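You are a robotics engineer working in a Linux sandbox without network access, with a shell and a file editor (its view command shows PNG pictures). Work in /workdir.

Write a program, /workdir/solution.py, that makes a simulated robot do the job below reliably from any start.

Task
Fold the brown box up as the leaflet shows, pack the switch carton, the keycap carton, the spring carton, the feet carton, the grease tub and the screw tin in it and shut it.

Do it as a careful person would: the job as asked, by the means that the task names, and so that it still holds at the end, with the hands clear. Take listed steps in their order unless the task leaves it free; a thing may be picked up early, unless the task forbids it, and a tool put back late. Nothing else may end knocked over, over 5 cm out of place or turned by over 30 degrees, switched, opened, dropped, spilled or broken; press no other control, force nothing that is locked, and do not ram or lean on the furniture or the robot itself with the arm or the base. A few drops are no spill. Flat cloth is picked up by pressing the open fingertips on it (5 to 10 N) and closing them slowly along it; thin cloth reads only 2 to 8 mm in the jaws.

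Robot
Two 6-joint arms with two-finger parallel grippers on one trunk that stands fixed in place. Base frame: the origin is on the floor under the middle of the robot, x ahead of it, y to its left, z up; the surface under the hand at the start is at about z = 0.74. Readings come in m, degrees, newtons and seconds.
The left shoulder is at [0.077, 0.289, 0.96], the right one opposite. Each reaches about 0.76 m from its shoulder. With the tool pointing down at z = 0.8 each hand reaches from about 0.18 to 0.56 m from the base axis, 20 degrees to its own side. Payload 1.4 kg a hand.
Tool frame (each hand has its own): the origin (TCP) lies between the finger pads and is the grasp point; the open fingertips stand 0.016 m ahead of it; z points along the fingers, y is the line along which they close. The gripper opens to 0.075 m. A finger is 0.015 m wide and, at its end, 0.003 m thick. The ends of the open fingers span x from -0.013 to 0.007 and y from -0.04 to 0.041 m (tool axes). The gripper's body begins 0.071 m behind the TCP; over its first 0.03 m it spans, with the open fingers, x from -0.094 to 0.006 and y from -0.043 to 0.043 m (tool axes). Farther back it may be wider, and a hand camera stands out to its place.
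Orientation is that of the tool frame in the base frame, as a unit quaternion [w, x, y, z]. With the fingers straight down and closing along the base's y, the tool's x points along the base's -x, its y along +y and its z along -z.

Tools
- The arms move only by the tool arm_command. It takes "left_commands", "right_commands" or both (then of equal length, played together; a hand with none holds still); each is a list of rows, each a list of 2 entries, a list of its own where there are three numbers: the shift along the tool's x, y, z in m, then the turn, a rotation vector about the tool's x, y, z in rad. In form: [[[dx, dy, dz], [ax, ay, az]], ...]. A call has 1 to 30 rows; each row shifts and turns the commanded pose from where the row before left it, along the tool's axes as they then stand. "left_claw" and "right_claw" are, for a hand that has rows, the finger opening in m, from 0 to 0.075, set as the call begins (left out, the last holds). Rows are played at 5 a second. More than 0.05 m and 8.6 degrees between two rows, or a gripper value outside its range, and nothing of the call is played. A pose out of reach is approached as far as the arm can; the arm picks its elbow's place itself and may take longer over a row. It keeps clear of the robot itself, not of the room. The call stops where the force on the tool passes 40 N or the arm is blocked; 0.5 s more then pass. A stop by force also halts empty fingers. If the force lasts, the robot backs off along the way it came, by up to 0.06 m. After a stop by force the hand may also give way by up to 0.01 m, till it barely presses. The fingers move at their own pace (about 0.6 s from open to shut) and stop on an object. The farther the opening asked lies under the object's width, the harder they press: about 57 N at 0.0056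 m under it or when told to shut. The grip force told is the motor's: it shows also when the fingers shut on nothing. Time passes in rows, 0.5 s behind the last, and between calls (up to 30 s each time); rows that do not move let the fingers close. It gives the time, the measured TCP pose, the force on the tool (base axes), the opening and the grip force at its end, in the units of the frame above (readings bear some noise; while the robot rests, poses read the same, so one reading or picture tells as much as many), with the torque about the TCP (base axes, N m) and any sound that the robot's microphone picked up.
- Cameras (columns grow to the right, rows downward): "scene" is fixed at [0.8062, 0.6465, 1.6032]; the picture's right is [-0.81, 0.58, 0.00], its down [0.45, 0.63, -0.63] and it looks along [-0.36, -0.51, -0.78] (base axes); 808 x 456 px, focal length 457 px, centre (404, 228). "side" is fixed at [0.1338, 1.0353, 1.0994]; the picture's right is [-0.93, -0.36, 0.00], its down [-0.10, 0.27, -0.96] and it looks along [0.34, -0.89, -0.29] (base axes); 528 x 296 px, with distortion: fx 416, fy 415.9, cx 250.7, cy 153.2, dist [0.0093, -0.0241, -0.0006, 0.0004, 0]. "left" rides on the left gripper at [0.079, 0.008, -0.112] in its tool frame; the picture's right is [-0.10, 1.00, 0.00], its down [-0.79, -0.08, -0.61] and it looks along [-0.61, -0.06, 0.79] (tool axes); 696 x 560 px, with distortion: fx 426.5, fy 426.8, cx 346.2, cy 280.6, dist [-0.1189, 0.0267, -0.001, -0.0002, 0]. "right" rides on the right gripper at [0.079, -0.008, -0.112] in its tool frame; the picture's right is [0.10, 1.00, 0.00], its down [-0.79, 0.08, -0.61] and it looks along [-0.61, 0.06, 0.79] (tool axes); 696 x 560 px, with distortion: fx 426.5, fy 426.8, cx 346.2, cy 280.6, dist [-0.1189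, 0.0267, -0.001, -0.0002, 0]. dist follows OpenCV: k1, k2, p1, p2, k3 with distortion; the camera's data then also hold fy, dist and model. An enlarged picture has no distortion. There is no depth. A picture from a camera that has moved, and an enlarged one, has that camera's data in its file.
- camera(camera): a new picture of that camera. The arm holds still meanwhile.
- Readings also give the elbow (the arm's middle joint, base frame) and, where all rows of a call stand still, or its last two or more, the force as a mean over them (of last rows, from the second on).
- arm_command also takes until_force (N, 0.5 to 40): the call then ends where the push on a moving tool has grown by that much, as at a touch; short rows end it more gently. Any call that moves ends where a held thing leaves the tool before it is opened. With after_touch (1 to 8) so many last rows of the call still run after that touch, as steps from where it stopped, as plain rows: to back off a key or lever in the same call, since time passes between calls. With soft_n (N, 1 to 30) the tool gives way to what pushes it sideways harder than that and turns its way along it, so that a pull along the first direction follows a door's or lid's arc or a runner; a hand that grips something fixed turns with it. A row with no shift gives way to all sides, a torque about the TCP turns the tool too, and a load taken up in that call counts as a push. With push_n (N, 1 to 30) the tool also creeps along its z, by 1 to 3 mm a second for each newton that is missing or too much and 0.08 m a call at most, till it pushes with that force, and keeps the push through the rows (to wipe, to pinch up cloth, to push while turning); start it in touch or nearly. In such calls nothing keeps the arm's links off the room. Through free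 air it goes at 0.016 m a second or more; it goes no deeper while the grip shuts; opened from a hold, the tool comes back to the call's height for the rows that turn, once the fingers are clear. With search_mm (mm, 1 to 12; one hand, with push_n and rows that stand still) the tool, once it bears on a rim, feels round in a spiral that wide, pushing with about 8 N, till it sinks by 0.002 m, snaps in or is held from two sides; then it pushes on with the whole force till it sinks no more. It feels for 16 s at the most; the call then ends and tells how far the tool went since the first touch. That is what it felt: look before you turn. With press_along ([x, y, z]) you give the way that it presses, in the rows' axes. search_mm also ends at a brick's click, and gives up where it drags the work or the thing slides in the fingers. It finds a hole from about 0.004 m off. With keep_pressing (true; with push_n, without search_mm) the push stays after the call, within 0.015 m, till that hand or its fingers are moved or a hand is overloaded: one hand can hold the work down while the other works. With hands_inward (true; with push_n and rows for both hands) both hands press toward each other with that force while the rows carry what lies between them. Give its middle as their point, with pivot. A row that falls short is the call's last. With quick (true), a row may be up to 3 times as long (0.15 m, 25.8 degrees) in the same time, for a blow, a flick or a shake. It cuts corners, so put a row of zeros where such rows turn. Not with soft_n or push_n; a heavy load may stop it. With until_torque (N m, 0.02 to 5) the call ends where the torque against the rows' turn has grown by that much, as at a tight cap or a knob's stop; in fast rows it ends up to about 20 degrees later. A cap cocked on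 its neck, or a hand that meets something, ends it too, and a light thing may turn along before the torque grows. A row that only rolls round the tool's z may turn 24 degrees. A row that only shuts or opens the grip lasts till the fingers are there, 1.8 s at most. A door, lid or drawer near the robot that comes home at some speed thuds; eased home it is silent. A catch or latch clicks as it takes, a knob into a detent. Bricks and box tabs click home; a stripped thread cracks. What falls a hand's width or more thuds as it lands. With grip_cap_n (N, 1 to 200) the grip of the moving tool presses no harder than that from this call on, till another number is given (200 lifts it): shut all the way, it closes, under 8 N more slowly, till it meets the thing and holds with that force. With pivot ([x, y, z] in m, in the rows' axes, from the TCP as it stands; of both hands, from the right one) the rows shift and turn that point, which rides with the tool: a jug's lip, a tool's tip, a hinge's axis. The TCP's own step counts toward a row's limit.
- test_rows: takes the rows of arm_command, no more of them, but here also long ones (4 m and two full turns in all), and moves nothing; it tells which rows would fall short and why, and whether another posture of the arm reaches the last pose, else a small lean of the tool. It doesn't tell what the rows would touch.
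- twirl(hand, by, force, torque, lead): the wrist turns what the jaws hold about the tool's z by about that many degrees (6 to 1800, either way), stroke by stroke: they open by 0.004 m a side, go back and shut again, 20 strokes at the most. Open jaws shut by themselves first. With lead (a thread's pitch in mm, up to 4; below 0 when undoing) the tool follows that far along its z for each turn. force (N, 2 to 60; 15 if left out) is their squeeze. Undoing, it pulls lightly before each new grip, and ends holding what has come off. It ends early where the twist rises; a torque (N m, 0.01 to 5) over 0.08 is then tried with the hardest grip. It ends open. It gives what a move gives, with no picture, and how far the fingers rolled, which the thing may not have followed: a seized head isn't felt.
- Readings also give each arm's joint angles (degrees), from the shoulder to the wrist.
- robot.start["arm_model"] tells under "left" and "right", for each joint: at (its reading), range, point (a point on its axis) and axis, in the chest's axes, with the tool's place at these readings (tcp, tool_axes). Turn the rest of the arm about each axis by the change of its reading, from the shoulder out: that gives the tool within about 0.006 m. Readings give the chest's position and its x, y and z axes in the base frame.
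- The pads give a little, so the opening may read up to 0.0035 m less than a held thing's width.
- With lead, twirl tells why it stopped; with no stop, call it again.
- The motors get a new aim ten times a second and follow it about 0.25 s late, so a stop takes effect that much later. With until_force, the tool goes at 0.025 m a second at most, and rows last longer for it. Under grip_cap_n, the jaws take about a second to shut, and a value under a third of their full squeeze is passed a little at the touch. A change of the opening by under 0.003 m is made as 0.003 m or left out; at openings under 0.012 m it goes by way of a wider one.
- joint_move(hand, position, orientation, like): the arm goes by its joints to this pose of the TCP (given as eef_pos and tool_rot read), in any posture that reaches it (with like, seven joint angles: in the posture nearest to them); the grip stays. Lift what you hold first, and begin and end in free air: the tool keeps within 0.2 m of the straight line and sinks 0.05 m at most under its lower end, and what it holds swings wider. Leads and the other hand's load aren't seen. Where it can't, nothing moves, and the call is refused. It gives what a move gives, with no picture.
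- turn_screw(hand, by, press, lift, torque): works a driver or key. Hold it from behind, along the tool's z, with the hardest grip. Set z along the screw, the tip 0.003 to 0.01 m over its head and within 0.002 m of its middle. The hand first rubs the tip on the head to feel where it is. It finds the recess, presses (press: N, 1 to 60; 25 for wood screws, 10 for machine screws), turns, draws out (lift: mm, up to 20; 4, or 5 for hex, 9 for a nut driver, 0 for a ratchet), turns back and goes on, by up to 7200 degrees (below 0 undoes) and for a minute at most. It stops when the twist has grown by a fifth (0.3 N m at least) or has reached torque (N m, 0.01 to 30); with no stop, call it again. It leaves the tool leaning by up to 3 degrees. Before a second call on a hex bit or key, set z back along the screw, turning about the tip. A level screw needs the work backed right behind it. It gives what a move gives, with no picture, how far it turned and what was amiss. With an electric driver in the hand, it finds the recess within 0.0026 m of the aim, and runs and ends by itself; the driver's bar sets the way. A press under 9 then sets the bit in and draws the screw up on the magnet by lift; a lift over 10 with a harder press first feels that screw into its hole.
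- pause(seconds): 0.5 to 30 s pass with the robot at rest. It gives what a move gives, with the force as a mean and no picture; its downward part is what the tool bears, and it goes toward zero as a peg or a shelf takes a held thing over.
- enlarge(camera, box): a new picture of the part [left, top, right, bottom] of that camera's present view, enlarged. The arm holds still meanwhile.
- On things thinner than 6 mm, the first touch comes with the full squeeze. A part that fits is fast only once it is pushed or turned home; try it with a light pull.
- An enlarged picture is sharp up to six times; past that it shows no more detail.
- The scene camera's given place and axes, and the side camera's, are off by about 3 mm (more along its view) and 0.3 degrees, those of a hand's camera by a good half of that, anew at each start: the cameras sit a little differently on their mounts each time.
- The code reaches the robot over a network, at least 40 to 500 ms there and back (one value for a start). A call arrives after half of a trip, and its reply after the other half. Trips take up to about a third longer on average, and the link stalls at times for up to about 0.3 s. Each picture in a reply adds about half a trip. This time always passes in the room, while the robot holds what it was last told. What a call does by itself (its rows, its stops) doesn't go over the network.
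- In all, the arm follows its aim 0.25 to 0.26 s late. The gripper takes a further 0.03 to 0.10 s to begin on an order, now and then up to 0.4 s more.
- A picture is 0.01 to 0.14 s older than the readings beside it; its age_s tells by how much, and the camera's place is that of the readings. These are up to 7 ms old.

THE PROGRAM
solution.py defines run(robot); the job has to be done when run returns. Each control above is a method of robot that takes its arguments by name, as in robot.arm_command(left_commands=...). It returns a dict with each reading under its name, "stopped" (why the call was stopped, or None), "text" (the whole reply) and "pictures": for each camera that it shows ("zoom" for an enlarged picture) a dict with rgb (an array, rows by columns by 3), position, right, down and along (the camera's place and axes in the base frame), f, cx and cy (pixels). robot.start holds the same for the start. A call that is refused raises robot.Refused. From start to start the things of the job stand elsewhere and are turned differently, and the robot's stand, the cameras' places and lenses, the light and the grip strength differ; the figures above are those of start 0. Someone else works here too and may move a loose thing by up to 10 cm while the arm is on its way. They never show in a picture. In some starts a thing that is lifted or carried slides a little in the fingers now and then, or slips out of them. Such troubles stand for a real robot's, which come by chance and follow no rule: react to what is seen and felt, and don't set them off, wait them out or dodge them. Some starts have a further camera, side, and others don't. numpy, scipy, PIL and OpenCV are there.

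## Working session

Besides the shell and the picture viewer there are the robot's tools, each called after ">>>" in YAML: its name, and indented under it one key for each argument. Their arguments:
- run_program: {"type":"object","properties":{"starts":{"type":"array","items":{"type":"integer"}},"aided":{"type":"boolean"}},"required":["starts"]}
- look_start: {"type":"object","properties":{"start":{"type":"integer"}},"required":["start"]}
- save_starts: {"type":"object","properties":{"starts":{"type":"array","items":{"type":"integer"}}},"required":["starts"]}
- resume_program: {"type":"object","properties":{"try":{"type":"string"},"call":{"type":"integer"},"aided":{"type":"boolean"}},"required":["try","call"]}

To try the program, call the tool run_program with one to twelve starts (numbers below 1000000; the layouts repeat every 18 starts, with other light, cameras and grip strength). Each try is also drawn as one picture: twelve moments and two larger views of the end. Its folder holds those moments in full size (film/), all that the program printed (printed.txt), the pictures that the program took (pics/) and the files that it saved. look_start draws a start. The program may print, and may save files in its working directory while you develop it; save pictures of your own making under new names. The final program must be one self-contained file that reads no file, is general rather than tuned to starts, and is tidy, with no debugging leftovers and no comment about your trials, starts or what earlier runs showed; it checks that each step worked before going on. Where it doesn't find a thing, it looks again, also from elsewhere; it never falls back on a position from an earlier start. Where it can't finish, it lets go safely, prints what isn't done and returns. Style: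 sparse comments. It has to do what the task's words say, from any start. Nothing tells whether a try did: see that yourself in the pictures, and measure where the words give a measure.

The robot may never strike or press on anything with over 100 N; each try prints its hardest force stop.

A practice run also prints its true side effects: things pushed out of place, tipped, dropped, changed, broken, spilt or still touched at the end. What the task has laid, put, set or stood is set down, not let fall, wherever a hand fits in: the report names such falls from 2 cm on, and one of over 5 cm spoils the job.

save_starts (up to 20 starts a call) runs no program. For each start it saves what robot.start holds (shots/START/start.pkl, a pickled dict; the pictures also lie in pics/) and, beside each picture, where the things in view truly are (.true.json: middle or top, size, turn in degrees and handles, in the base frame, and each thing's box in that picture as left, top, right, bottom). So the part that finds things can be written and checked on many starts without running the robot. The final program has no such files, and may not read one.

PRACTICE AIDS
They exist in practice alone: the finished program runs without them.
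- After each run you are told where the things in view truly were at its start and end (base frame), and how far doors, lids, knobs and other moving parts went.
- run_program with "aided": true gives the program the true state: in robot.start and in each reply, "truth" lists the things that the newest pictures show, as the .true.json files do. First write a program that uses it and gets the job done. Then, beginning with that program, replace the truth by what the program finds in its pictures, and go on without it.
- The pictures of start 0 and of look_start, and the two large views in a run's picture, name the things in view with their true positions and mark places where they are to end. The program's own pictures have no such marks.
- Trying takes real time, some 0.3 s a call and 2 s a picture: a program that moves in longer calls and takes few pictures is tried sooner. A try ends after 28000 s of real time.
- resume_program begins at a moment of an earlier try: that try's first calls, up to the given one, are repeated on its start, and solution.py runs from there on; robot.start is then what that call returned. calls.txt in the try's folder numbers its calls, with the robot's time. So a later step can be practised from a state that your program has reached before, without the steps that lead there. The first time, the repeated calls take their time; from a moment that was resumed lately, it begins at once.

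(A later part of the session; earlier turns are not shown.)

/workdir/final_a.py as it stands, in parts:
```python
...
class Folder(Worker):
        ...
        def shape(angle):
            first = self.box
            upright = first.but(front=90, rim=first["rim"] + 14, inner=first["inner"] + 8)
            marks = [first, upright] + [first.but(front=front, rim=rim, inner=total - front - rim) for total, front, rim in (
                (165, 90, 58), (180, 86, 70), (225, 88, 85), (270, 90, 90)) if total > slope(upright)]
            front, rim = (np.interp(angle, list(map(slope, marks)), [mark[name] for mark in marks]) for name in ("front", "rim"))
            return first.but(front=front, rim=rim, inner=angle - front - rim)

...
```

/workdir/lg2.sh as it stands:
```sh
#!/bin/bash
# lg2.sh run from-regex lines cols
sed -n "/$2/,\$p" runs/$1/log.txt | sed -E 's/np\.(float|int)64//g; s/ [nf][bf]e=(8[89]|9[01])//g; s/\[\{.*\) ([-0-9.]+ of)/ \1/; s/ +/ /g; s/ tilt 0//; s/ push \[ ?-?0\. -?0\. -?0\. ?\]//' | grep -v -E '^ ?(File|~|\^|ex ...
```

```bash
cd /workdir && cat pp.py; sed -n 1,140p job.py
```

```text
import sys,cv2,numpy as np,glob,os
# pp.py RUN n,n,... -> tmp.png of the program's own pictures
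W=int(os.environ.get('W',400));C=int(os.environ.get('C',3))
ims=[]
for n in sys.argv[2].split(','):
    f=sorted(glob.glob(f'runs/{sys.argv[1]}/pics/{int(n):03d}_*.png'))[0]
    im=cv2.imread(f); h,w=im.shape[:2]; s=min(W/w,0.8*W/h)
    im=cv2.resize(im,None,fx=s,fy=s,interpolation=cv2.INTER_AREA)
    o=np.zeros((int(0.8*W)+1,W+1,3),np.uint8); o[:im.shape[0],:im.shape[1]]=im
    cv2.putText(o,os.path.basename(f),(3,14),0,0.5,(0,255,255)); ims.append(o)
while len(ims)%C: ims.append(ims[0]*0)
cv2.imwrite('tmp.png',np.vstack([np.hstack(ims[i:i+C]) for i in range(0,len(ims),C)]))


# ---------------------------------------------------------------- moving about

FAR = 0.64
KEEP, SAG, CREEP = 0.6, 2.0, 5.5
LEVERS = np.array([0.5, 0.5, 0.4, 0.25, 0.25, 0.22])


def leaning(degrees, toward, y):
    """Tool axes: fingers down but leaning so that they point toward a compass angle; y is the closing line's angle."""
    heading = rot(EZ, toward) @ EX
    return rot(np.cross(heading, EZ), degrees) @ frame(-EZ, rot(EZ, y) @ EX)


def at(point, R, tip=TIP):
    """The tool pose that puts its point tip at a point given in mm."""
    return pose(np.asarray(point, float) / 1000 - R @ tip, R)


def crease(box, name):
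    """A crease's frame: x across the flat panel, y along the crease from its middle, z out of the parent's inner face."""
    parent, point, axis, outline = PANELS[name]
    middle = point + axis * ((outline - point) @ axis).mean()
    return box.panels()[parent] @ pose(middle, np.column_stack([np.cross(EZ, axis), -axis, EZ]))


def width(name):
    _, point, axis, outline = PANELS[name]
    return 1000 * ((outline - point) @ np.cross(EZ, axis)).max()


def polar(r, degrees, along=0.0):
    return np.array([r * math.cos(math.radians(degrees)), along, r * math.sin(math.radians(degrees))])


def astride(degrees, lean, flip):
    """Tool axes in a crease's frame, with the fingers flat along a panel folded that far."""
    z, x = -polar(1, degrees), flip * EY
    return np.column_stack([x, np.cross(z, x), z]) @ turn_about(0 * EY, EY, math.radians(lean))[:3, :3]


def corner(lean, y=0.0):
    """The point of the fingertip that leads when the hand leans."""
    return TIP + [-0.005 * np.clip(lean / 10, -1, 1), y / 1000, 0]


def settled(rest, held, seconds):
    """Where a crease springs back to after being held folded."""
    return max(rest, rest + (KEEP * held - SAG - rest) * (1 - math.exp(-seconds / CREEP)))


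def sweep(turn):
    """About how far the hand goes when the joints turn that much."""
    return np.abs(turn * LEVERS).max()


def stride(a, b, step):
    return list(np.linspace(a, b, math.ceil(sweep(b - a) / step + 1e-9) + 1)[1:])


def card_gap(box, points, names):
    least, frames = 1.0, box.panels()
    for name in names:
        outline = PANELS[name][3]
        p = apply(inv(frames[name]), points)
        edge = np.roll(outline, -1, 0) - outline
        normal = np.c_[edge[:, 1], -edge[:, 0]] / np.linalg.norm(edge, axis=1)[:, None]
        beside = (p[:, :2] @ normal.T - (outline[:, :2] * normal).sum(1)).max(1)
        least = min(least, np.hypot(np.maximum(beside, 0), p[:, 2]).min() - CARD / 2)
    return least


class Worker:
    """Knows where the box is and keeps the arms clear of it, of the room and of each other."""

    def __init__(self, robot):
        self.rig = Rig(robot)
        self.left, self.right = self.rig.left, self.rig.right
        self.box = Box(x=0.45, y=0.2)
        self.offset, self.stock, self.attempt = np.zeros(3), 0.04, 0
        self.loose, self.packed = {}, {}
        self.weight, self.holds = None, {}
        self.inward = set()
        self.locked = set()
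        self.chance = np.random.default_rng(0)

    def other(self, arm):
        return self.rig.arms[OTHER[arm.name]]

    def gap(self, *args, **more):
        return self.gaps(*args, **more).min()

    def gaps(self, arm, q, opening, box=None, touched=(), other=None):
        """The room between an arm and each thing round it, in m; the fingers may meet what touched names."""
        box = box or self.box
        fingers, body, bones = arm.cloud(q, opening)
        hand = np.r_[fingers, body]
        x, y, z = (hand + self.offset).T
        other = self.other(arm).hull() if other is None else other
        gaps = [body[:, 2].min() - TABLE, fingers[:, 2].min() - TABLE + 0.014 * ("table" in touched) + ("edge" in touched),
                bones[:, 2].min() - BONE - TABLE, np.maximum(x - PLATFORM[0], z - PLATFORM[2]).min(),
                np.maximum(FAR + 0.45 * (z - TABLE) - x, -0.08 - y).min(),
                np.maximum(y + 0.02, z - TABLE - self.stock).min() if "board" not in touched else 1.0,
                card_gap(box, body, NAMES), card_gap(box, bones, NAMES) - BONE,
                card_gap(box, fingers, [name for name in NAMES if name not in touched]),
                cKDTree(bones[:12]).query(body)[0].min() - BONE - 0.008]
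        for tree, radius in other:
            gaps += [tree.query(hand[::4])[0].min() - radius - 0.016, tree.query(bones)[0].min() - radius - BONE - 0.02]
        gaps += [thing.gap(points) for things, points in ((self.loose, hand), (self.packed, apply(inv(box.frame), hand)))
                 for name, thing in things.items() if name not in touched]
        self.why = int(np.argmin(gaps))
        return np.array(gaps)

    def choose(self, options, touched, what, avoid=None):
        """The best of options (cost, arm, way, [(pose, opening, box), ...]) that is within reach and clear.

        avoid stands in for the other arm's present hull."""
        ranked = []
        for cost, arm, way, keys in options:
            room = 15.0
            for T, _, _ in keys:
                room = min(room, arm.room(arm.joints(T)))
                if room < 3:
                    break
            else:
                ranked.append((cost - 0.5 * room, len(ranked), arm, way, keys))
        best = (np.inf, None, None)
        hulls = {arm: self.other(arm).hull() if avoid is None else avoid for arm in (self.left, self.right)}
        for cost, _, arm, way, keys in sorted(ranked):
            if cost >= best[0]:
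                break
            gap = 0.012
            for T, opening, box in keys:
                gap = min(gap, self.gap(arm, arm.joints(T), opening, box, touched, hulls[arm]))
                if gap < 0.003:
                    break
            else:
                best = min(best, (cost + 1500 * (0.012 - gap), arm, way), key=lambda b: b[0])
        if best[1] is None:
```

```bash
cd /workdir && ls runs/101_start300/pics/*.png | xargs -n1 basename | tail -32 | tr '\n' ' '; W=420 C=4 python3 pp.py 101_start300 902,905,907,911,913,915,917,919,921,923,945,951
```

```text
866_right.png 868_right.png 874_zoom.png 877_left.png 879_right.png 883_right.png 885_right.png 887_right.png 889_zoom.png 892_right.png 894_right.png 896_right.png 902_zoom.png 905_left.png 907_right.png 911_right.png 913_right.png 915_right.png 917_zoom.png 919_right.png 921_right.png 923_right.png 929_zoom.png 933_left.png 935_right.png 939_right.png 941_right.png 943_right.png 945_zoom.png 947_right.png 949_right.png 951_right.png 
```

View /workdir/tmp.png

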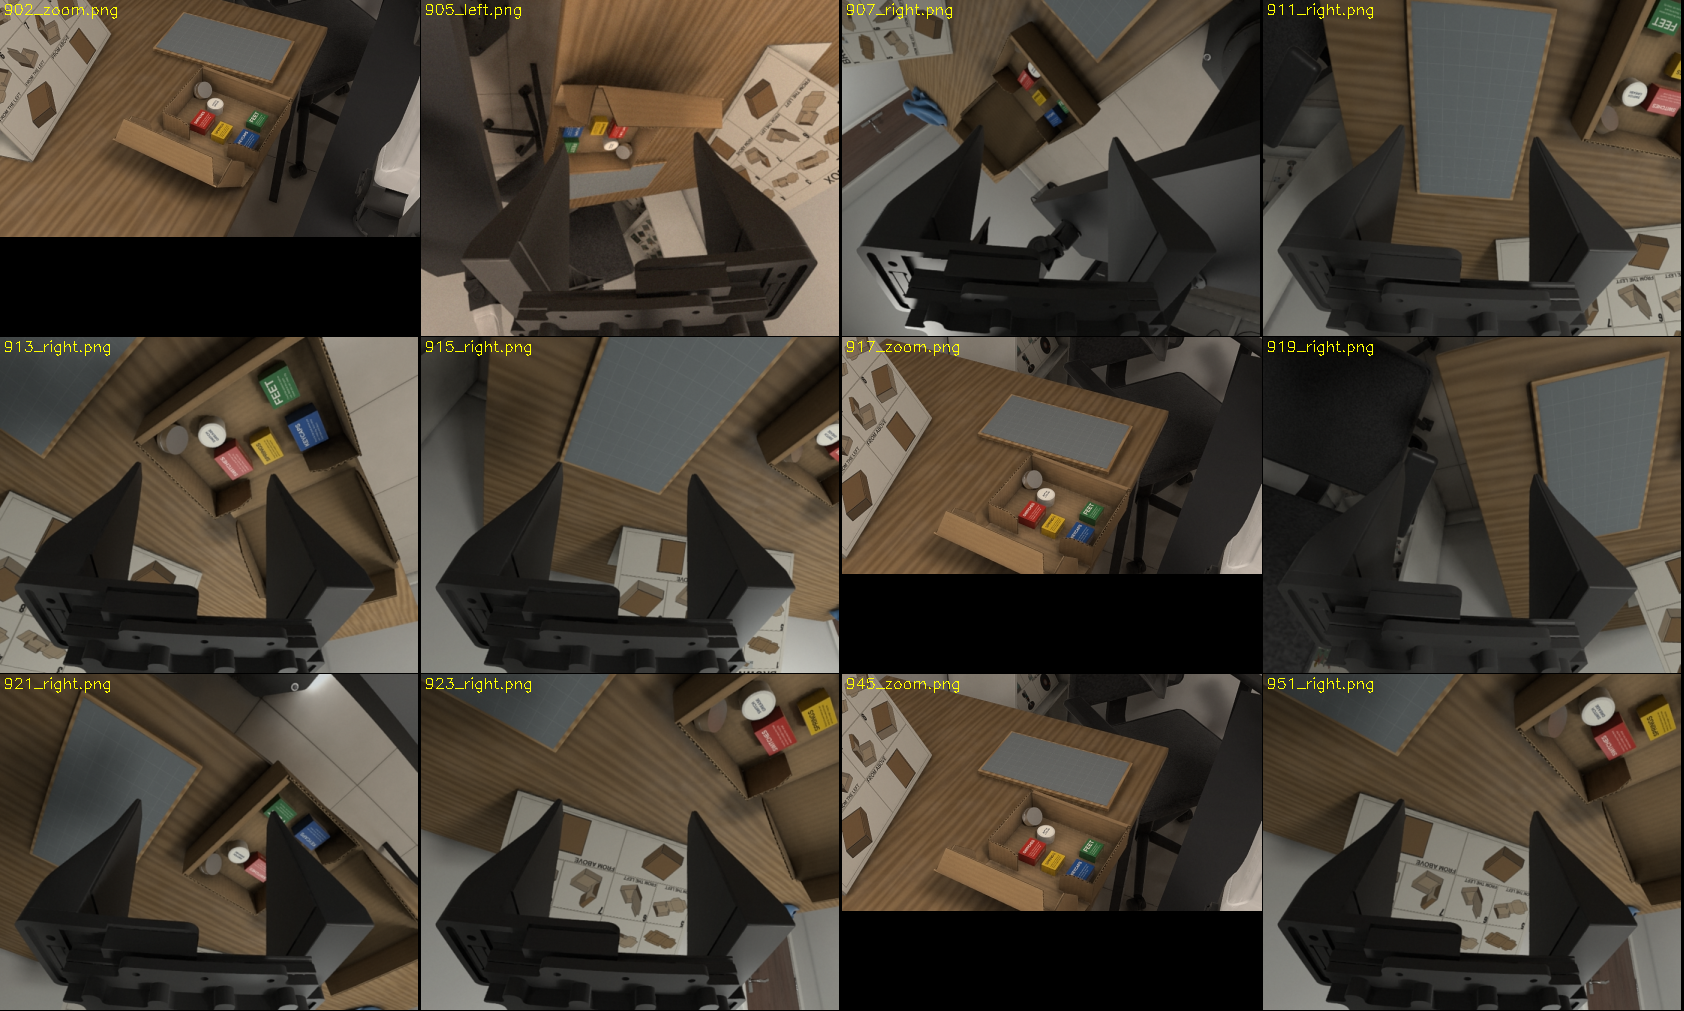

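```bash
cd /workdir && python3 -c "
import cv2,numpy as np
a=cv2.imread('runs/101_start300/pics/913_right.png')[90:290,190:440]
b=cv2.imread('runs/101_start300/pics/917_zoom.png'); print(b.shape)
h,w=b.shape[:2]; b=b[int(h*.45):int(h*.85),int(w*.35):int(w*.65)]
a=cv2.resize(a,None,fx=3,fy=3,interpolation=cv2.INTER_CUBIC); b=cv2.resize(b,None,fx=600/b.shape[0],fy=600/b.shape[0],interpolation=cv2.INTER_CUBIC)
cv2.imwrite('tmp.png',np.clip(np.hstack([a,b[:600]])*1.5,0,255).astype(np.uint8))
"; sed -n 140,404p job.py | grep -n "def " 
```

```text
(456, 808, 3)
8:    def route(self, arm, goal, opening):
14:        def clear(q):
19:        def grow(tree, q):
42:    def travel(self, arm, T, claw=None):
50:    def make_room(self):
57:    def approach(self, arm, aim, **spreads):
67:    def withdraw(self, arm, by=0.045):
74:    def home(self, arm):
77:    def vantage(self, arm, names):
88:    def pause(self, seconds):
93:    def find_blank(self):
111:    def survey(self):
150:    def calibrate(self, views):
157:        def placed(x):
160:        def misses(x):
180:    def overview(self, room=1.7):
185:    def look(self, *arms, afar=False, **spreads):
216:    def weigh(self, arm, spots, force, avoid=None):
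218:        def tool(way, lift=0.0):
239:    def unweigh(self):
245:    def rest(self, arm, inward=True):
252:        def cost(option):
```

View /workdir/tmp.png

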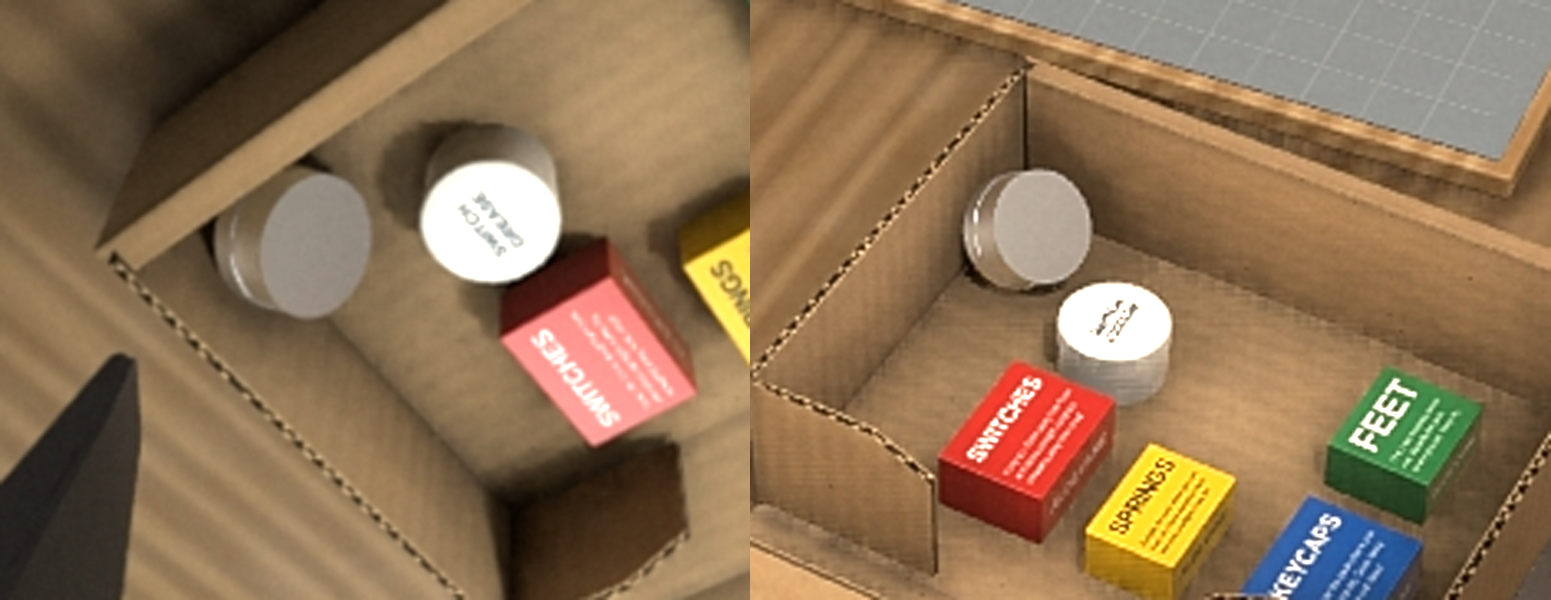

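```bash
cd /workdir && ls -d runs/09[5-9]_* runs/10*_* | wc -l; grep -H "^Trouble\|^Not done" runs/09[5-9]_*/printed.txt runs/10*_*/printed.txt | sed 's/runs\///; s/\/printed.txt//; s/; the commanded.*//' | cut -c1-170
```

```text
44
095_start206:Trouble folding the ears in: the near front ear won't stay folded.
095_start223:Trouble packing the spring carton: the spring carton was missed.
095_start51:Trouble raising the sides: a move was stopped: stopped in row 8 (left hand): the held thing left the tool
095_start51:Trouble packing the feet carton: the feet carton was missed.
096_start40:Trouble making the front wall: the box doesn't look as expected.
096_start40:Trouble packing the feet carton: the feet carton was missed.
096_start42:Trouble raising the sides: a move was stopped: stopped in row 11 (left hand): the held thing left the tool
096_start42:Trouble making the front wall: the right hand has no free way.
096_start42:Trouble making the front wall: the right hand has no free way.
096_start42:Trouble making the front wall: the tabs haven't clicked into their slots.
096_start42:Trouble making the front wall: the right hand has no free way.
096_start42:Trouble making the front wall: the inner wall doesn't go down.
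096_start42:Trouble making the front wall: the right hand has no free way.
096_start42:Not done: making the front wall, raising the lid, folding the wings, folding the tuck, packing the switch carton, packing the keycap carton, packing the sprin
096_start45:Trouble packing the switch carton: a move was stopped: stopped in row 4 (right hand): the held thing left the tool
096_start48:Trouble making the front wall: the box doesn't look as expected.
096_start48:Trouble making the front wall: the box doesn't look as expected.
096_start48:Trouble making the front wall: the box doesn't look as expected.
096_start48:Trouble making the front wall: the box doesn't look as expected.
096_start48:Trouble making the front wall: the box doesn't look as expected.
096_start48:Trouble making the front wall: the box doesn't look as expected.
096_start48:Not done: making the front wall, raising the lid, folding the wings, folding the tuck, packing the switch carton, packing the keycap carton, packing the sprin
099_start43:Trouble raising the sides: a move was stopped: stopped in row 8 (left hand): the held thing left the tool
099_start44:Trouble raising the sides: a move was stopped: stopped in row 3 (left hand): the force on the tool passed its limit at 40 N (the readings are from after the s
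099_start44:Trouble making the front wall: the tabs haven't clicked into their slots.
099_start44:Trouble packing the switch carton: a move was stopped: stopped in row 7 (right hand): the held thing left the tool
099_start53:Trouble packing the grease tub: the grease tub was missed.
099_start55:Trouble setting the switch carton down: the box doesn't look as expected.
099_start55:Trouble setting the switch carton down: the box doesn't look as expected.
099_start55:Trouble packing the grease tub: the grease tub was missed.
099_start56:Trouble raising the sides: a move was stopped: stopped in row 8 (left hand): the held thing left the tool
100_start54:Trouble shutting the box: no hand gets at the foot of the box.
100_start55:Trouble raising the sides: a move was stopped: stopped in row 8 (left hand): the held thing left the tool
100_start55:Trouble raising the sides: a move was stopped: stopped in row 6 (left hand): the held thing left the tool
100_start65:Trouble packing the spring carton: the spring carton was missed.
100_start67:Trouble packing the switch carton: the switch carton was missed.
100_start69:Trouble packing the keycap carton: a move was stopped: stopped in row 11 (right hand): the held thing left the tool
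100_start72:Trouble folding the ears in: the left hand has no hold on the far back ear panel.
101_start300:Trouble raising the sides: the right hand has no hold on the far front ear panel.
101_start300:Trouble packing the feet carton: a move was stopped: stopped in row 7 (right hand): the held thing left the tool
101_start300:Trouble packing the screw tin: a move was stopped: stopped in row 13 (right hand): the held thing left the tool
101_start300:Trouble packing the screw tin: the right hand can't reach [0.417 0.106 0.965].
101_start300:Trouble packing the screw tin: the right hand can't reach [0.417 0.106 0.965].
101_start300:Trouble packing the screw tin: the right hand can't reach [0.417 0.106 0.965].
101_start300:Trouble packing the screw tin: the right hand can't reach [0.417 0.106 0.965].
101_start300:Trouble packing the screw tin: the right hand can't reach [0.417 0.106 0.965].
101_start300:Not done: packing the screw tin, shutting the box.
101_start304:Trouble raising the sides: the left hand can't reach [0.333 0.2   0.769].
101_start304:Trouble raising the sides: a move was stopped: stopped in row 3 (left hand): the force on the tool passed its limit at 40 N (the readings are from after the 
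101_start304:Trouble packing the feet carton: the feet carton was missed.
101_start306:Trouble raising the sides: a move was stopped: stopped in row 10 (left hand): the held thing left the tool
101_start306:Trouble raising the sides: a move was stopped: stopped in row 4 (left hand): the force on the tool passed its limit at 40 N (the readings are from after the 
101_start306:Trouble packing the spring carton: the spring carton was missed.
101_start306:Trouble shutting the box: no hand gets at the foot of the box.
101_start309:Trouble raising the sides: a move was stopped: stopped in row 4 (left hand): the force on the tool passed its limit at 40 N (the readings are from after the 
```

```bash
cd /workdir && sed -n 140,404p job.py
```

```text
        if best[1] is None:
            if self.make_room():
                return self.choose(options, touched, what, avoid)
            raise NoWay(f"no hand gets at {what}")
        log('choose', what, best[1].name, ' '.join(str(best[2]).split())[:30], round(best[0], 1), 'of', len(ranked))
        return best[1:]

    def route(self, arm, goal, opening):
        """Postures that lead to a goal, keeping more room the farther they are from both ends."""
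        other = self.other(arm).hull()
        ends = [(q, self.gaps(arm, q, opening, other=other)) for q in (arm.want, goal)]
        room = min(3, arm.room(arm.want), arm.room(goal)) - 0.1

        def clear(q):
            needed = np.min([gaps - 0.002 + 0.12 * sweep(q - end) for end, gaps in ends], 0)
            needed = np.minimum(needed, np.clip(needed.min(), 0.006, 0.025))
            return arm.room(q) > room and np.all(self.gaps(arm, q, opening, other=other) >= needed)

        def grow(tree, q):
            way = min(tree, key=lambda way: np.linalg.norm((way[-1] - q) * LEVERS))
            steps = list(itertools.takewhile(clear, stride(way[-1], q, 0.016)))
            tree += [way + [step] for step in steps[::-3]]
            return way + steps[-1:]

        trees, home = [[[arm.want]], [[goal]]], arm.joints(self.home(arm))
        for n in range(500):
            via = self.chance.dirichlet([0.5] * 3) @ [arm.want, goal, home] + self.chance.normal(size=6) * 0.12 / LEVERS ** 0.7
            ways = [grow(trees[n % 2], via if n else goal)]
            ways.append(grow(trees[1 - n % 2], ways[0][-1]))
            if np.allclose(ways[0][-1], ways[1][-1]):
                corners = ways[n % 2] + ways[1 - n % 2][-2::-1]
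                break
        else:
            raise Trouble(f"the {arm.name} hand has no free way")
        path = [corners.pop(0)]
        while corners:
            last = next(i for i in range(len(corners))[::-1] if i == 0 or all(map(clear, stride(path[-1], corners[i], 0.016))))
            path += stride(path[-1], corners[last], 0.028) + [corners[last]]
            del corners[:last + 1]
        return path[1:]

    def travel(self, arm, T, claw=None):
        """Through free air to a pose."""
        if arm.adrift:
            self.rig.swing(arm, arm.now)
        path = self.route(arm, arm.plan([T])[0], max(arm.claw, claw or 0))
        self.inward.discard(arm.name)
        self.rig.play({arm: path}, {} if claw is None else {arm: claw})

    def make_room(self):
        """Moves aside the arms that rest in front of the trunk, and tells whether there were any."""
        arms = [self.rig.arms[name] for name in sorted(self.inward)]
        for arm in arms:
            self.rest(arm, inward=False)
        return bool(arms)

    def approach(self, arm, aim, **spreads):
        """Travels to the pose and opening that aim() gives, looks at the box from there and lines up with it."""
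        before = self.box
        self.travel(arm, *aim())
        self.look(arm, **spreads)
        if apart(before, self.box) > 0.02:
            raise Trouble("the box has moved")
        self.rig.move(arm, aim()[0], step=0.01)
        self.rig.settle(arm, 0.0015, 2)

    def withdraw(self, arm, by=0.045):
        """Draws the hand back along its fingers, as far as the arm can."""
        path = line(arm.goal, arm.goal @ pose(-by * EZ), 0.012)
        path = list(itertools.takewhile(lambda T: arm.room(arm.joints(T)) > 1, path))
        if path:
            self.rig.play({arm: path})

    def home(self, arm):
        return pose([0.27, 0.42, 0.96] if arm is self.left else [0.30, -0.22, 0.95], leaning(0, 0, 90))

    def vantage(self, arm, names):
        """A pose near home from which the hand's camera sees these panels above the fingers."""
        frames = self.box.panels()
        target = np.mean([apply(frames[name], PANELS[name][3]).mean(0) for name in names], 0)
        options = []
        for up, lean, toward, turn in itertools.product((0, 0.05), (0, 15, 30, 45), range(-120, 121, 20), (0, -30, 30, -60, 60)):
            T = pose(self.home(arm)[:3, 3] + up * EZ, leaning(lean, toward, toward + 90 + turn))
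            ray = unit(apply(inv(T @ arm.mount), target))
            options.append((math.degrees(math.acos(ray @ unit((0, -0.33, 1)))) - 60 * up, arm, T, [(T, OPEN, self.box)]))
        return self.choose(options, (), "a place to look from")[1]

    def pause(self, seconds):
        self.rig.call("pause", seconds=seconds)

    # ------------------------------------------------------------ looking

    def find_blank(self):
        """Finds the blank in the scene picture; where that fails, the left hand's camera first tells about where it lies."""
        guess, reach = Box(x=0.45, y=0.2), (0.16, 45)
        for y in (None, 130, 220):
            if y:
                self.travel(self.left, at((320, y, 960), leaning(0, 0, 90)), OPEN)
                self.box = guess = seek_box(self.rig.picture("left"), Box(x=0.45, y=0.2), slack=3)
                reach = (0.045, 8)
            self.rest(self.left)
            self.rest(self.right)
            scene = self.rig.picture("scene")
            box, report = fit([scene], seek_box(scene, guess, *reach), dict(x=0.01, y=0.01, yaw=2), [None], (4, 3, 2, 2))
            log('blank', share(report), tally(report), [round(box[k], 3) for k in PLACE[:3]])
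            if share(report) > 0.45 and tally(report)[0] > 60:
                self.box = box
                return
        raise Trouble("the blank isn't seen")

    def survey(self):
        """Finds the blank, and by it how far the arms and cameras truly are from where they read."""
        rig = self.rig
        for arm in (self.right, self.left):
            rig.swing(arm, self.home(arm))
        self.find_blank()
        self.make_room()
        centre = pose([self.box["x"], self.box["y"], TABLE])
        stations = {
            self.left: [((-30, 130, 130), 0, 0, 0), ((-60, -10, 70), 0, 0, 10), ((-90, -20, 70), 35, 200, 20),
                        ((-50, -60, 130), 10, 0, 90), ((-20, 30, 90), 35, -80, 45), ((-30, 30, 80), 45, 0, 90),
                        ((-40, 40, 110), 10, 0, 160), ((-30, 90, 90), 0, 0, 90)],
            self.right: [((-80, -200, 130), 0, 0, 140), ((-50, -150, 120), 10, 60, 130), ((-30, -90, 80), 20, 60, 180),
                         ((-20, -30, 100), 40, 60, 150), ((-40, -60, 80), 35, 60, 70), ((-60, -120, 110), 30, 60, 220)]}
        views = {}
        for arm, places in stations.items():
            views[arm] = []
            for point, *angles in places:
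                T = centre @ at(point, leaning(*angles))
                if arm.room(arm.joints(T)) > 3 and self.gap(arm, arm.joints(T), OPEN) > 0.035:
                    self.travel(arm, T, OPEN)
                    views[arm].append(rig.picture(arm.name))
            self.travel(arm, self.home(arm))
            arm.mount = fit_mount(views[arm], arm.mount, arm.opening)
            for view in list(views[arm]):
                view.T = arm.true(view.q) @ arm.mount
                seek_camera(view, self.box)
                report = fit([view], self.box, {}, [(0.015, 3, view.T[:3, 3] + 0.15 * view.T[:3, 2])], (12, 8, 5, 3, 2, 2))[1]
                log(arm.name, 'view', round(share(report), 2), report[0, 1].sum())
                if share(report) < 0.6 or report[0, 1].sum() < 40:
                    views[arm].remove(view)
        before = self.box
        self.find_blank()
        if apart(before, self.box) > 0.006:
            raise Trouble("the blank has moved")
        if min(map(len, views.values())) < 2:
            raise Trouble("the hands' cameras don't show the blank")
        self.calibrate(views)

    def calibrate(self, views):
        """Finds the joints' zero errors and the blank's place that together explain the hand cameras' views."""
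        box, B = self.box, self.box.frame
        spread = np.radians([1, 1.5, 2, 3, 2, 3])
        points = apply(inv(B), edge_points(box)[0] + EZ * CARD / 2)
        seen = {view: seen_edges(view, box, view.T) for arm in views for view in views[arm]}

        def placed(x):
            return box.but(x=box["x"] + 0.005 * x[0], y=box["y"] + 0.005 * x[1], yaw=box["yaw"] + 0.4 * x[2])

        def misses(x):
            out, moved = [x], apply(placed(x).frame, points)
            for arm, zero in zip(views, x[3:].reshape(2, 6) * spread):
                for view in views[arm]:
                    index, _, uv, normal = seen[view]
                    miss = ((view.pixels(moved[index], arm.chain.forward(view.q + zero) @ arm.mount) - uv) * normal).sum(1)
                    out.append(miss * 1.5 / math.sqrt(len(miss)) * (1 + np.mean(miss ** 2) / 16) ** -0.3)
            return np.concatenate(out)

        result = least_squares(misses, np.zeros(15))
        log('calibration', result.x, 'px', np.array([np.linalg.norm(m) / 1.5 for m in np.split(result.fun[15:], np.cumsum([len(s[0]) for s in seen.values()])[:-1])]))
        self.box = placed(result.x)
        self.offset = (B - self.box.frame)[:3, 3]
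        for arm, zero in zip(views, result.x[3:].reshape(2, 6) * spread):
            arm.zero = zero
        view = self.overview()
        view.T = self.box.frame @ inv(B) @ view.T
        fit([view], self.box, {}, [(0.004, 0.3, self.box.frame[:3, 3])])
        self.rig.fixed["scene"].T = view.T @ inv(view.told) @ self.rig.fixed["scene"].told

    def overview(self, room=1.7):
        corners = np.concatenate([apply(T, PANELS[name][3]) for name, T in self.box.panels().items()])
        middle = (corners.min(0) + corners.max(0)) / 2
        return self.rig.picture("scene", middle, room * np.linalg.norm(corners - middle, axis=1).max())

    def look(self, *arms, afar=False, **spreads):
        """Finds the box and its creases anew, given how unsure they are; corrects the arms' idea of their poses, too.

        With afar, each of the arms first goes to where its camera shows the whole box."""
        free = {name: 2 for name in NAMES[1:] if self.box[name] and name not in self.locked}
        free.update(dict(x=0.006, y=0.006, yaw=2.0), **dict(z=0.002, roll=1.0) if self.box["roll"] else {})
        free.update(spreads)
        for grasp in self.holds.values():
            free.pop(grasp.name, None)
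        place = {key: free[key] for key in PLACE if key in free}
        sure = [name for name in NAMES if all(free.get(crease, 0) < 8 for crease in lineage(name))]
        views, loose = [self.overview(1.7 + 0.4 * afar)], [None]
        box = locate(views[0], self.box, place, sure)
        for arm in arms:
            if afar:
                self.travel(arm, self.vantage(arm, spreads or ["base"]))
            arm.fix = np.eye(4)
            views.append(self.rig.picture(arm.name))
            loose.append((0.002, 0.5, arm.now[:3, 3]))
            if afar and not box:
                box = locate(views[-1], self.box, place, sure)
        box, starts = box or self.box, [view.T for view in views]
        self.box, report = refit(views, box, free, loose)
        for arm, view, start in zip(arms, views[1:], starts[1:]):
            arm.fix = view.T @ inv(start)
        check(self, views, report, spreads, arms[0] if arms else None)
        if tally(report)[1] > 30 and share(report) < 0.35:
            self.box = box
            raise Trouble("the box doesn't look as expected")
        return report

    def weigh(self, arm, spots, force, avoid=None):
        """Holds the box down by pressing shut fingers on it at one of the spots (panel, x, y in mm), clear of avoid."""
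        def tool(way, lift=0.0):
            (_, x, y), *angles = way
            return self.box.frame @ at((x, y, 1.5 + lift), leaning(*angles))

        touched = [spot[0] for spot in spots] + ["table"]
        if self.weight is arm:
            if self.gap(arm, arm.q, 0, touched=touched, other=avoid) > 0.005:
                return
            self.unweigh()
        away = apply(self.box.frame, np.r_[spots[0][1:], 0] / 1000) - arm.chain.points[0]
        heading = round(math.degrees(math.atan2(away[1], away[0])) - self.box["yaw"])
        ways = itertools.product(spots, (0, 15, 25, 35, 45), heading + np.array([0, -30, 30, -60, 60]), heading + np.arange(-180, 180, 45))
        options = [(2 * spots.index(way[0]) + 0.1 * abs(way[1] - 25), arm, way, [(tool(way, lift), 0, self.box) for lift in (0, 40)])
                   for way in ways]
        way = self.choose(options, touched, "a place to hold the box down", avoid)[1]
        arm.contact = TIP
        self.travel(arm, tool(way, 40), 0.0)
        self.rig.move(arm, tool(way, 8), tool(way), step=0.008)
        self.rig.press(arm, -min(force, 0.05 / np.linalg.norm(arm.give(EZ))) * EZ, 4)
        self.weight = arm

    def unweigh(self):
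        arm, self.weight = self.weight, None
        if arm:
            self.rig.press(arm, 0 * EZ, 4)
            self.rig.move(arm, shifted(arm.goal, 0.04 * EZ), step=0.015)

    def rest(self, arm, inward=True):
        """Takes an arm out of the way, to where it hides least of the box from the scene camera."""
        if self.weight is arm:
            self.unweigh()
        scene, s = self.rig.fixed["scene"], 1 if arm is self.left else -1
        uv = scene.pixels(edge_points(self.box)[0][CUT])

        def cost(option):
            scene.hidden[:] = 0
            scene.hide(arm.solids(arm.joints(option[1])))
            return option[0] - scene.shows(uv).mean()

        places = [(0.0, self.home(arm)), (0.02, pose([0.06, s * 0.53, 0.96], leaning(0, 0, 90 + 90 * s))),
                  (0.03, pose([0.31, s * 0.54, 0.96], leaning(0, 0, 90))), (0.2, pose([0.22, s * 0.16, 0.99], leaning(0, 0, 90 - 40 * s)))]
        places = places[:3 + inward]
        places = [place for place in places if self.gap(arm, arm.joints(place[1]), arm.claw) > 0.03] or places
        more, T = min(places, key=cost)
        if arm.adrift or sweep(arm.joints(T) - arm.want) > 0.01:
            self.travel(arm, T)
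        if more > 0.1:
            self.inward.add(arm.name)
```

```bash
cd /workdir && grep -n "^def \|^class \|^    def " fold.py | head -70; sed -n '/    def pinch/,/    def ear/p' fold.py | head -230
```

```text
11:def stationed(box, station):
15:def apart(a, b):
20:def blend(a, b, u):
24:def tipped(box, degrees, hinge="back"):
30:def bent(box, name, by):
36:def squared(box, name):
40:def slope(box):
44:def spread(box):
49:def face(box, name, r, off=0.0):
54:class Grasp:
57:    def __init__(self, name, r, along, slant, flip, inset=0.0):
60:    def __repr__(self):
63:    def tool(self, box, back=0.0, aside=0.0):
69:def wall_grasps(name):
75:class Folder(Worker):
76:    def inland(self, along=0.0):
80:    def drag(self):
109:    def hook(self):
152:    def doubt(self, name, degrees):
155:    def grips(self, arm):
158:    def pinch(self, grasps, plans, aheads=(0,), arms=None, spots=None, avoid=None, also=()):
200:    def check_holds(self):
205:    def steer(self, arms, box, pushes=None, step=0.01, degrees=4.0):
216:    def release(self, arm):
221:    def carry(self, arm, place):
234:    def bring(self, station, within=0.015):
254:    def hold(self, arm, station, force=10):
273:    def overbend(self, arm, name, to, rest):
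281:    def lever(self):
301:    def side(self, name, station):
336:    def sides(self):
341:    def bend(self, name, grasps, least, angles, aheads=(0,), yields=(), **more):
357:    def ears(self):
372:    def front(self):
402:    def roll(self):
450:    def clamp(self):
476:    def seat(self):
513:    def wall(self):
536:    def back(self):
565:    def wings(self):
574:    def tuck(self):
595:    def unhand(self):
604:    def poke(self, point, lean, way, opening=0.0):
609:    def prop(self):
625:    def cradle(self, way, box, off=0.0):
632:    def lower(self):
652:    def insert(self, hold):
684:    def close(self, hold):
697:    def shut(self):
    def pinch(self, grasps, plans, aheads=(0,), arms=None, spots=None, avoid=None, also=()):
        """Takes a panel by its faces, so that one of the plans (cost, states of the box) can follow.

        grasps holds (cost, grasp); the hand may come at a low panel steeper, by one of aheads (degrees).
        With spots, the other hand first holds the box down at one of them."""
        rig, name = self.rig, grasps[0][1].name

        def onset(grasp, ahead, back):
            turned, sine = self.box.but({name: self.box[name] + ahead}), math.sin(math.radians(ahead))
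            opening = 0.024 + 0.0004 * ahead + 0.003 * grasp.inset
            if abs(grasp.slant) > 50:
                return shifted(grasp.tool(turned, back), -self.box.panels()[name][:3, 2] * grasp.r * sine / 1000), opening
            back = back * (1 + 0.08 * grasp.inset) - 0.6 * max(ahead - 31, 0)
            return grasp.tool(turned, back, 0.5 * (grasp.r + width(name)) * sine), opening

        options = [(cost + more + 0.25 * ahead, arm, (grasp, ahead, plan),
                    [onset(grasp, ahead, back) + (self.box,) for back in (40, 0)] + [(grasp.tool(box), CARD, box) for box in plan])
                   for arm in arms or (self.left, self.right) for cost, grasp in grasps for more, plan in plans for ahead in aheads]
        if grasps[0][1].inset:
            also = ("rim", "inner", "near front ear", "far front ear")
        while True:
            arm, (grasp, ahead, plan) = self.choose(options, (name,) + also, f"the {name} panel", [] if spots else avoid)
            try:
                if spots:
                    poses = [onset(grasp, ahead, back)[0] for back in (40, 0)] + [grasp.tool(box, back) for box in plan for back in (0, 45)]
                    self.weigh(self.other(arm), spots, 9, arm.hull(poses) + arm.hull())
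                break
            except NoWay:
                options = [option for option in options if (option[2][0].slant, option[2][0].flip) != (grasp.slant, grasp.flip)]
        arm.contact = TIP
        self.approach(arm, lambda: onset(grasp, ahead, 40), **self.doubt(name, 3))
        rig.move(arm, onset(grasp, ahead, 0)[0], step=0.012)
        if (inv(arm.goal) @ arm.now)[2, 3] < -0.014:
            raise Trouble(f"the {arm.name} hand doesn't get over the {name} panel")
        self.box = bent(self.box, name, ahead)
        shut = grasp.tool(self.box)
        self.holds[arm] = grasp
        rig.play({arm: line(arm.goal, shut, 0.008) + [shut] * 3}, {arm: 0.0}, grip_cap_n=200)
        state(self, arm)
        self.check_holds()
        return arm, plan

    def check_holds(self):
        for arm, grasp in self.holds.items():
            if not self.grips(arm) or arm.opening > 0.007 + 0.002 * grasp.inset:
                raise Trouble(f"the {arm.name} hand has no hold on the {grasp.name} panel")

    def steer(self, arms, box, pushes=None, step=0.01, degrees=4.0):
        """Brings the box to a new state by the panels that these arms hold."""
        n = 2
        for arm in arms:
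            ends = [self.holds[arm].tool(blend(self.box, box, u)) for u in np.linspace(0, 1, 5)]
            n = max(n, math.ceil(sum(len(line(A, B, step / 10, degrees / 10)) for A, B in zip(ends[:-1], ends[1:])) / 10))
        states = [blend(self.box, box, (i + 1) / n) for i in range(n)]
        self.rig.play({arm: list(map(self.holds[arm].tool, states)) for arm in arms}, {}, pushes)
        self.box = Box(box)
        self.check_holds()

    def release(self, arm):
        self.rig.press(arm, 0 * EZ, 4)
        self.rig.grip(arm, 0.026 + 0.002 * self.holds.pop(arm).inset, grip_cap_n=200)
        self.withdraw(arm)

    def carry(self, arm, place):
        """Slides the box by the wall that an arm holds, lifting it a little."""
        goal = self.box.but({key: place[key] for key in PLACE})
        self.rig.press(arm, -3 * EZ, 3)
        self.holds[arm].r += 1000 * np.clip((arm.now - arm.goal)[2, 3], -0.003, 0.008)
        if apart(self.box, goal) > 0.01:
            self.rig.press(arm, 1.5 * EZ, 2)
            self.steer([arm], goal, step=0.006, degrees=2)
            for _ in range(3):
                self.rig.track(arm, arm.goal, [(EX, -2.5, 2.5), (EY, -2.5, 2.5), (EZ, 1.5, 1.5)])
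            state(self, arm)
            self.rig.press(arm, -1 * EZ, 3)

    def bring(self, station, within=0.015):
        """Draws the box to a station by whichever wall a hand gets at."""
        walls = ["front"] if "front" in self.locked else []
        walls += [name for name in ("near", "far") if self.box[name] > 65]
        for _ in range(3):
            goal = stationed(self.box, station)
            if apart(self.box, goal) < (0.011 if self.attempt else within):
                return
            for name in walls:
                plans = [(40 * (1 - part), [squared(blend(self.box, goal, u * part), name) for u in (0.5, 1)]) for part in (1, 0.5)]
                with contextlib.suppress(NoWay):
                    arm, plan = self.pinch(wall_grasps(name), plans, [squared(self.box, name)[name] - self.box[name]])
                    break
            else:
                raise NoWay("no hand gets at the box")
            self.carry(arm, plan[1])
            self.release(arm)
            self.look(arm, **self.doubt(name, 5))
            self.rest(arm)

    def hold(self, arm, station, force=10):
        """The arm holds the box down at a station: the left by the near side, the right by the finished front wall."""
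        if arm not in self.holds:
            self.bring(station, 0.06)
            name = "front" if arm is self.right else "near"
            placed = squared(stationed(self.box, station), name)
            if arm is self.right:
                grasps = wall_grasps("front")
                states = [tipped(placed, -16)] + [stationed(self.box, name) for name in ("near wing", "far wing", "packing")]
            else:
                best, states = (0, [tipped(placed, 21, "lid")]) if station == "ears" else (20, [tipped(placed, 14), stationed(placed, "roll")])
                grasps = [(0.6 * abs(slant - best), Grasp("near", 33, -42, slant, flip)) for slant in (20, 15, 10, 0) for flip in (1, -1)]
            self.pinch(grasps, [(0, states)], [placed[name] - self.box[name]], [arm])
        before = self.box
        self.carry(arm, stationed(self.box, station))
        self.rig.press(arm, -force * EZ, 4)
        if self.box is not before:
            self.look()

    def overbend(self, arm, name, to, rest):
        """Holds a pinched panel far over till its crease has given, and brings it back to where it will stay."""
        self.steer([arm], self.box.but({name: to}), {arm: 0 * EZ}, degrees=3)
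        snap(self, f'{name} {to}', 1000 * apply(inv(self.box.frame), arm.now[:3, 3]), 0.3); state(self, arm)
        self.pause(18)
        self.steer([arm], self.box.but({name: max(settled(rest, to, 99), 70)}), degrees=6)
        self.box[name] = settled(rest, to, 99)

    def lever(self):
        """The left hand tips the blank, so that the right can take the flat far side by its front ear and turn it up."""
        left, right, ear = self.left, self.right, "far front ear"
        self.hold(left, "ears", 0)
        flat = self.box
        self.steer([left], tipped(flat, 21, "lid"), degrees=2)
        self.look(roll=3, pitch=2, z=0.004, front=3, back=3, lid=3, far=3, **{ear: 3})
        grasps = [(0.1 * abs(slant + 10), Grasp(ear, 38, 0, slant, flip)) for slant in range(-30, 11, 5) for flip in (1, -1)]
        plans = [(0.5 * (85 - to) + 0.1 * by, [self.box.but({ear: by}, far=a) for a in (to / 2, to)]) for to in (85, 75, 65) for by in (10, 25)]
        up = self.pinch(grasps, plans, (10, 20, 30), [right])[1][-1]
        self.steer([right], self.box.but({ear: up[ear]}, far=up["far"]), degrees=3)
        snap(self, 'far up', size=0.4); state(self, left); state(self, right)
        self.pause(12)
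        self.steer([right], self.box.but({ear: settled(0, up[ear], 99)}, far=settled(0, up["far"], 14)))
        self.release(right)
        self.rest(right)
        self.steer([left], self.box.but({key: flat[key] for key in PLACE}, back=0, lid=5), degrees=3)
        self.release(left)
        self.look(left, near=5, far=8, lid=5, **{ear: 5})

    def side(self, name, station):
        """Raises a side wall and bends it over so far that it stays upright."""
        for _ in range(8):
            rest = self.box[name]
            if rest > 83:
                return
            upright = self.box.but({name: 90})
            placed = stationed(upright, station)
            course = [upright, blend(upright, placed, 0.5), placed]
            plans = [(1.5 * (153 - to), course + [placed.but({name: a}) for a in (120, to)]) for to in (153, 150, 146)]
            if rest < 45 or apart(upright, placed) > 0.015:
                plans += [(40, course), (50, course[:2])]
            try:
                if rest < 25:
                    raise NoWay("too low to pinch")
                arm, plan = self.pinch(wall_grasps(name), plans, (5, 15, 25, 32, 40) if rest < 70 else (0,), [self.left])
            except NoWay:
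                if rest > 60:
                    self.bring(station)
                elif name == "near":
                    self.drag()
                    self.hook()
                else:
                    self.lever()
                continue
            self.steer([arm], self.box.but({name: 90}), {arm: -3 * EZ})
            self.carry(arm, plan[-1])
            self.overbend(arm, name, plan[-1][name], rest)
            self.release(arm)
            # The flat front and back have pushed the ears outward.
            ears = offspring(name)[1:]
            self.box.update({ear: -13 for ear in ears})
            self.look(arm, **{crease: 5 for crease in [name] + ears})
        raise Trouble(f"the {name} side won't stay up")

    def sides(self):
        self.side("near", "near side")
        save(self, 'near')
        self.side("far", "ears")

    def bend(self, name, grasps, least, angles, aheads=(0,), yields=(), **more):
        """Bends a standing panel far over, so that it springs back to least degrees or more."""
        for _ in range(4):
            rest = self.box[name]
            if rest >= least:
                break
            plans = [(angles[0] - to, [self.box.but(yields if a > 125 else (), **{name: a}) for a in np.linspace(max(rest, aheads[-1]), to, 5)])
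                     for to in angles]
            arm, plan = self.pinch(grasps, plans, aheads, [self.left], **more)
            self.overbend(arm, name, plan[-1][name], rest)
            self.release(arm)
            self.look(arm, **{name: 8})
        if self.box[name] < least - 4:
            raise Trouble(f"the {name} won't stay folded")
        self.locked.add(name)

    def ears(self):
```

```bash
cd /workdir && ./lg2.sh 099_start44 'hook' 45 230; sed -n 60,152p fold.py
```

```text
    def __repr__(self):
        return str((self.r, self.along, self.slant, self.flip))

    def tool(self, box, back=0.0, aside=0.0):
        degrees = box[self.name]
        return crease(box, self.name) @ at(polar(self.r, degrees, self.along) + polar(aside - self.inset, degrees - 90),
                                           astride(degrees, self.flip * self.slant, self.flip), TIP + EZ * back / 1000)


def wall_grasps(name):
    r, inset = (22, 3.5) if name == "front" else (33, 0.0)
    return [(0.1 * abs(slant) + 0.03 * abs(along), Grasp(name, r, along, slant, flip, inset))
            for along in (0, -25, 25, -45, 45) for slant in (0, 10, -10, 20, -20, 30, -30) for flip in (1, -1)]


class Folder(Worker):
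    def inland(self, along=0.0):
        """How far a point of the near crease lies from the table's edge, in mm."""
        return 1000 * ((apply(crease(self.box, "near"), along / 1000 * EY) + self.offset)[0] - EDGE)

    def drag(self):
        """Presses the shut left fingers on the flat base and slides the blank till its near side juts over the table's edge."""
        rig, arm = self.rig, self.left
        for _ in range(6):
            if abs(self.inland() - 19) < 7:
                return
            shift = np.array([(19 - self.inland()) / 1000, max(0.2 - self.box["y"], 0), 0])
            moved = self.box.but(x=self.box["x"] + shift[0], y=self.box["y"] + shift[1])

            def tool(way, lift=0.0):
                return self.box.frame @ at((way[0], 50, 1.5 + lift), leaning(0, 0, way[1]))

            options = [(-0.1 * way[0], arm, way, [(tool(way, lift), 0, self.box) for lift in (0, 40)] + [(shifted(tool(way), shift), 0, moved)])
                       for way in itertools.product((0, -30, -60), range(0, 360, 30))]
            way = self.choose(options, ("base", "near", "table"), "the base")[1]
            arm.contact = TIP
            self.travel(arm, tool(way, 40), 0.0)
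            rig.move(arm, tool(way, 8), tool(way), step=0.008)
            rig.press(arm, -11 * EZ, 4)
            rig.press(arm, 4.7 * unit(shift) - 11 * EZ, 3)
            rig.move(arm, shifted(tool(way), 1.1 * shift), step=0.008)
            state(self, arm)
            rig.press(arm, -11 * EZ, 3)
            rig.press(arm, 0 * EZ, 3)
            rig.move(arm, shifted(arm.goal, 0.04 * EZ), step=0.015)
            self.box = moved
            self.look(arm, x=0.015, y=0.015, yaw=5)
        raise Trouble("the blank doesn't slide")

    def hook(self):
        """With the near side jutting over the table's edge, one fingertip bears on its crease while the other lifts it from below."""
        rig, arm, rest = self.rig, self.left, max(self.box["near"], 0.0)

        def tool(way, opening, degrees, lift=0.0):
            along, lean, flip = way[:3]
            return crease(self.box, "near") @ at((-3, along, 1.5 + lift), astride(degrees, lean, flip), corner(lean, -flip * opening / 2))

        def jaws(first):
            """The openings that pass the side's edge and that meet it."""
            return min((polar(50, rest)[0] + 13) / polar(1, first)[2], 74), 4.5 + polar(50, 90 - first + rest)[0]

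        options = []
        for way in itertools.product(range(-60, 61, 15), (0, 10, -10, 20, -20, 30), (1, -1), (60, 66, 72, 82), (140, 136, 132, 127)):
            (first, last), (wide, narrow) = way[3:], jaws(way[3])
            if 8 < self.inland(way[0]) < 30 and 17 < 90 - first + rest < 46:
                keys = [(tool(way, wide, first, lift), wide / 1000, self.box) for lift in (0, 40)]
                keys += [(tool(way, narrow, last), narrow / 1000, self.box.but(near=rest + last - first))]
                options.append((0.2 * abs(way[1]) + abs(self.inland(way[0]) - 19) - 0.7 * (last - first), arm, way, keys))
        way = self.choose(options, ("near", "base", "edge"), "the near side's edge")[1]
        (first, last), (wide, narrow) = way[3:], jaws(way[3])
        arm.contact = corner(way[1], -way[2] * wide / 2)
        self.approach(arm, lambda: (tool(way, wide, first, 55), wide / 1000), near=3)
        rig.move(arm, tool(way, wide, first, 7), step=0.012)
        rig.settle(arm)
        rig.move(arm, tool(way, wide, first), step=0.003)
        rig.press(arm, -9 * EZ, 4)
        tilt(self, arm, "near")
        rig.play({arm: [tool(way, narrow, first)] * 8}, {arm: 0.0}, grip_cap_n=4)
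        narrow = 1000 * arm.opening
        arm.contact = corner(way[1], -way[2] * narrow / 2)
        tilt(self, arm, "near"); snap(self, 'shut')
        for degrees in np.linspace(first, last, 4)[1:]:
            rig.move(arm, tool(way, narrow, degrees), degrees=3, claw=0.0)
            tilt(self, arm, "near"); snap(self, f'{degrees:.0f}')
        self.pause(16)
        self.box["near"] = settled(rest, rest + last - first, 16)
        rig.move(arm, tool(way, narrow, 100), degrees=4)
        rig.play({arm: [tool(way, 72, 100)] * 3}, {arm: 0.072}, grip_cap_n=200)
        rig.press(arm, 0 * EZ, 4)
        rig.move(arm, tool(way, 72, 100, 10), tool(way, 72, 95, 55), step=0.015)
        self.look(arm, near=8)

    def doubt(self, name, degrees):
```

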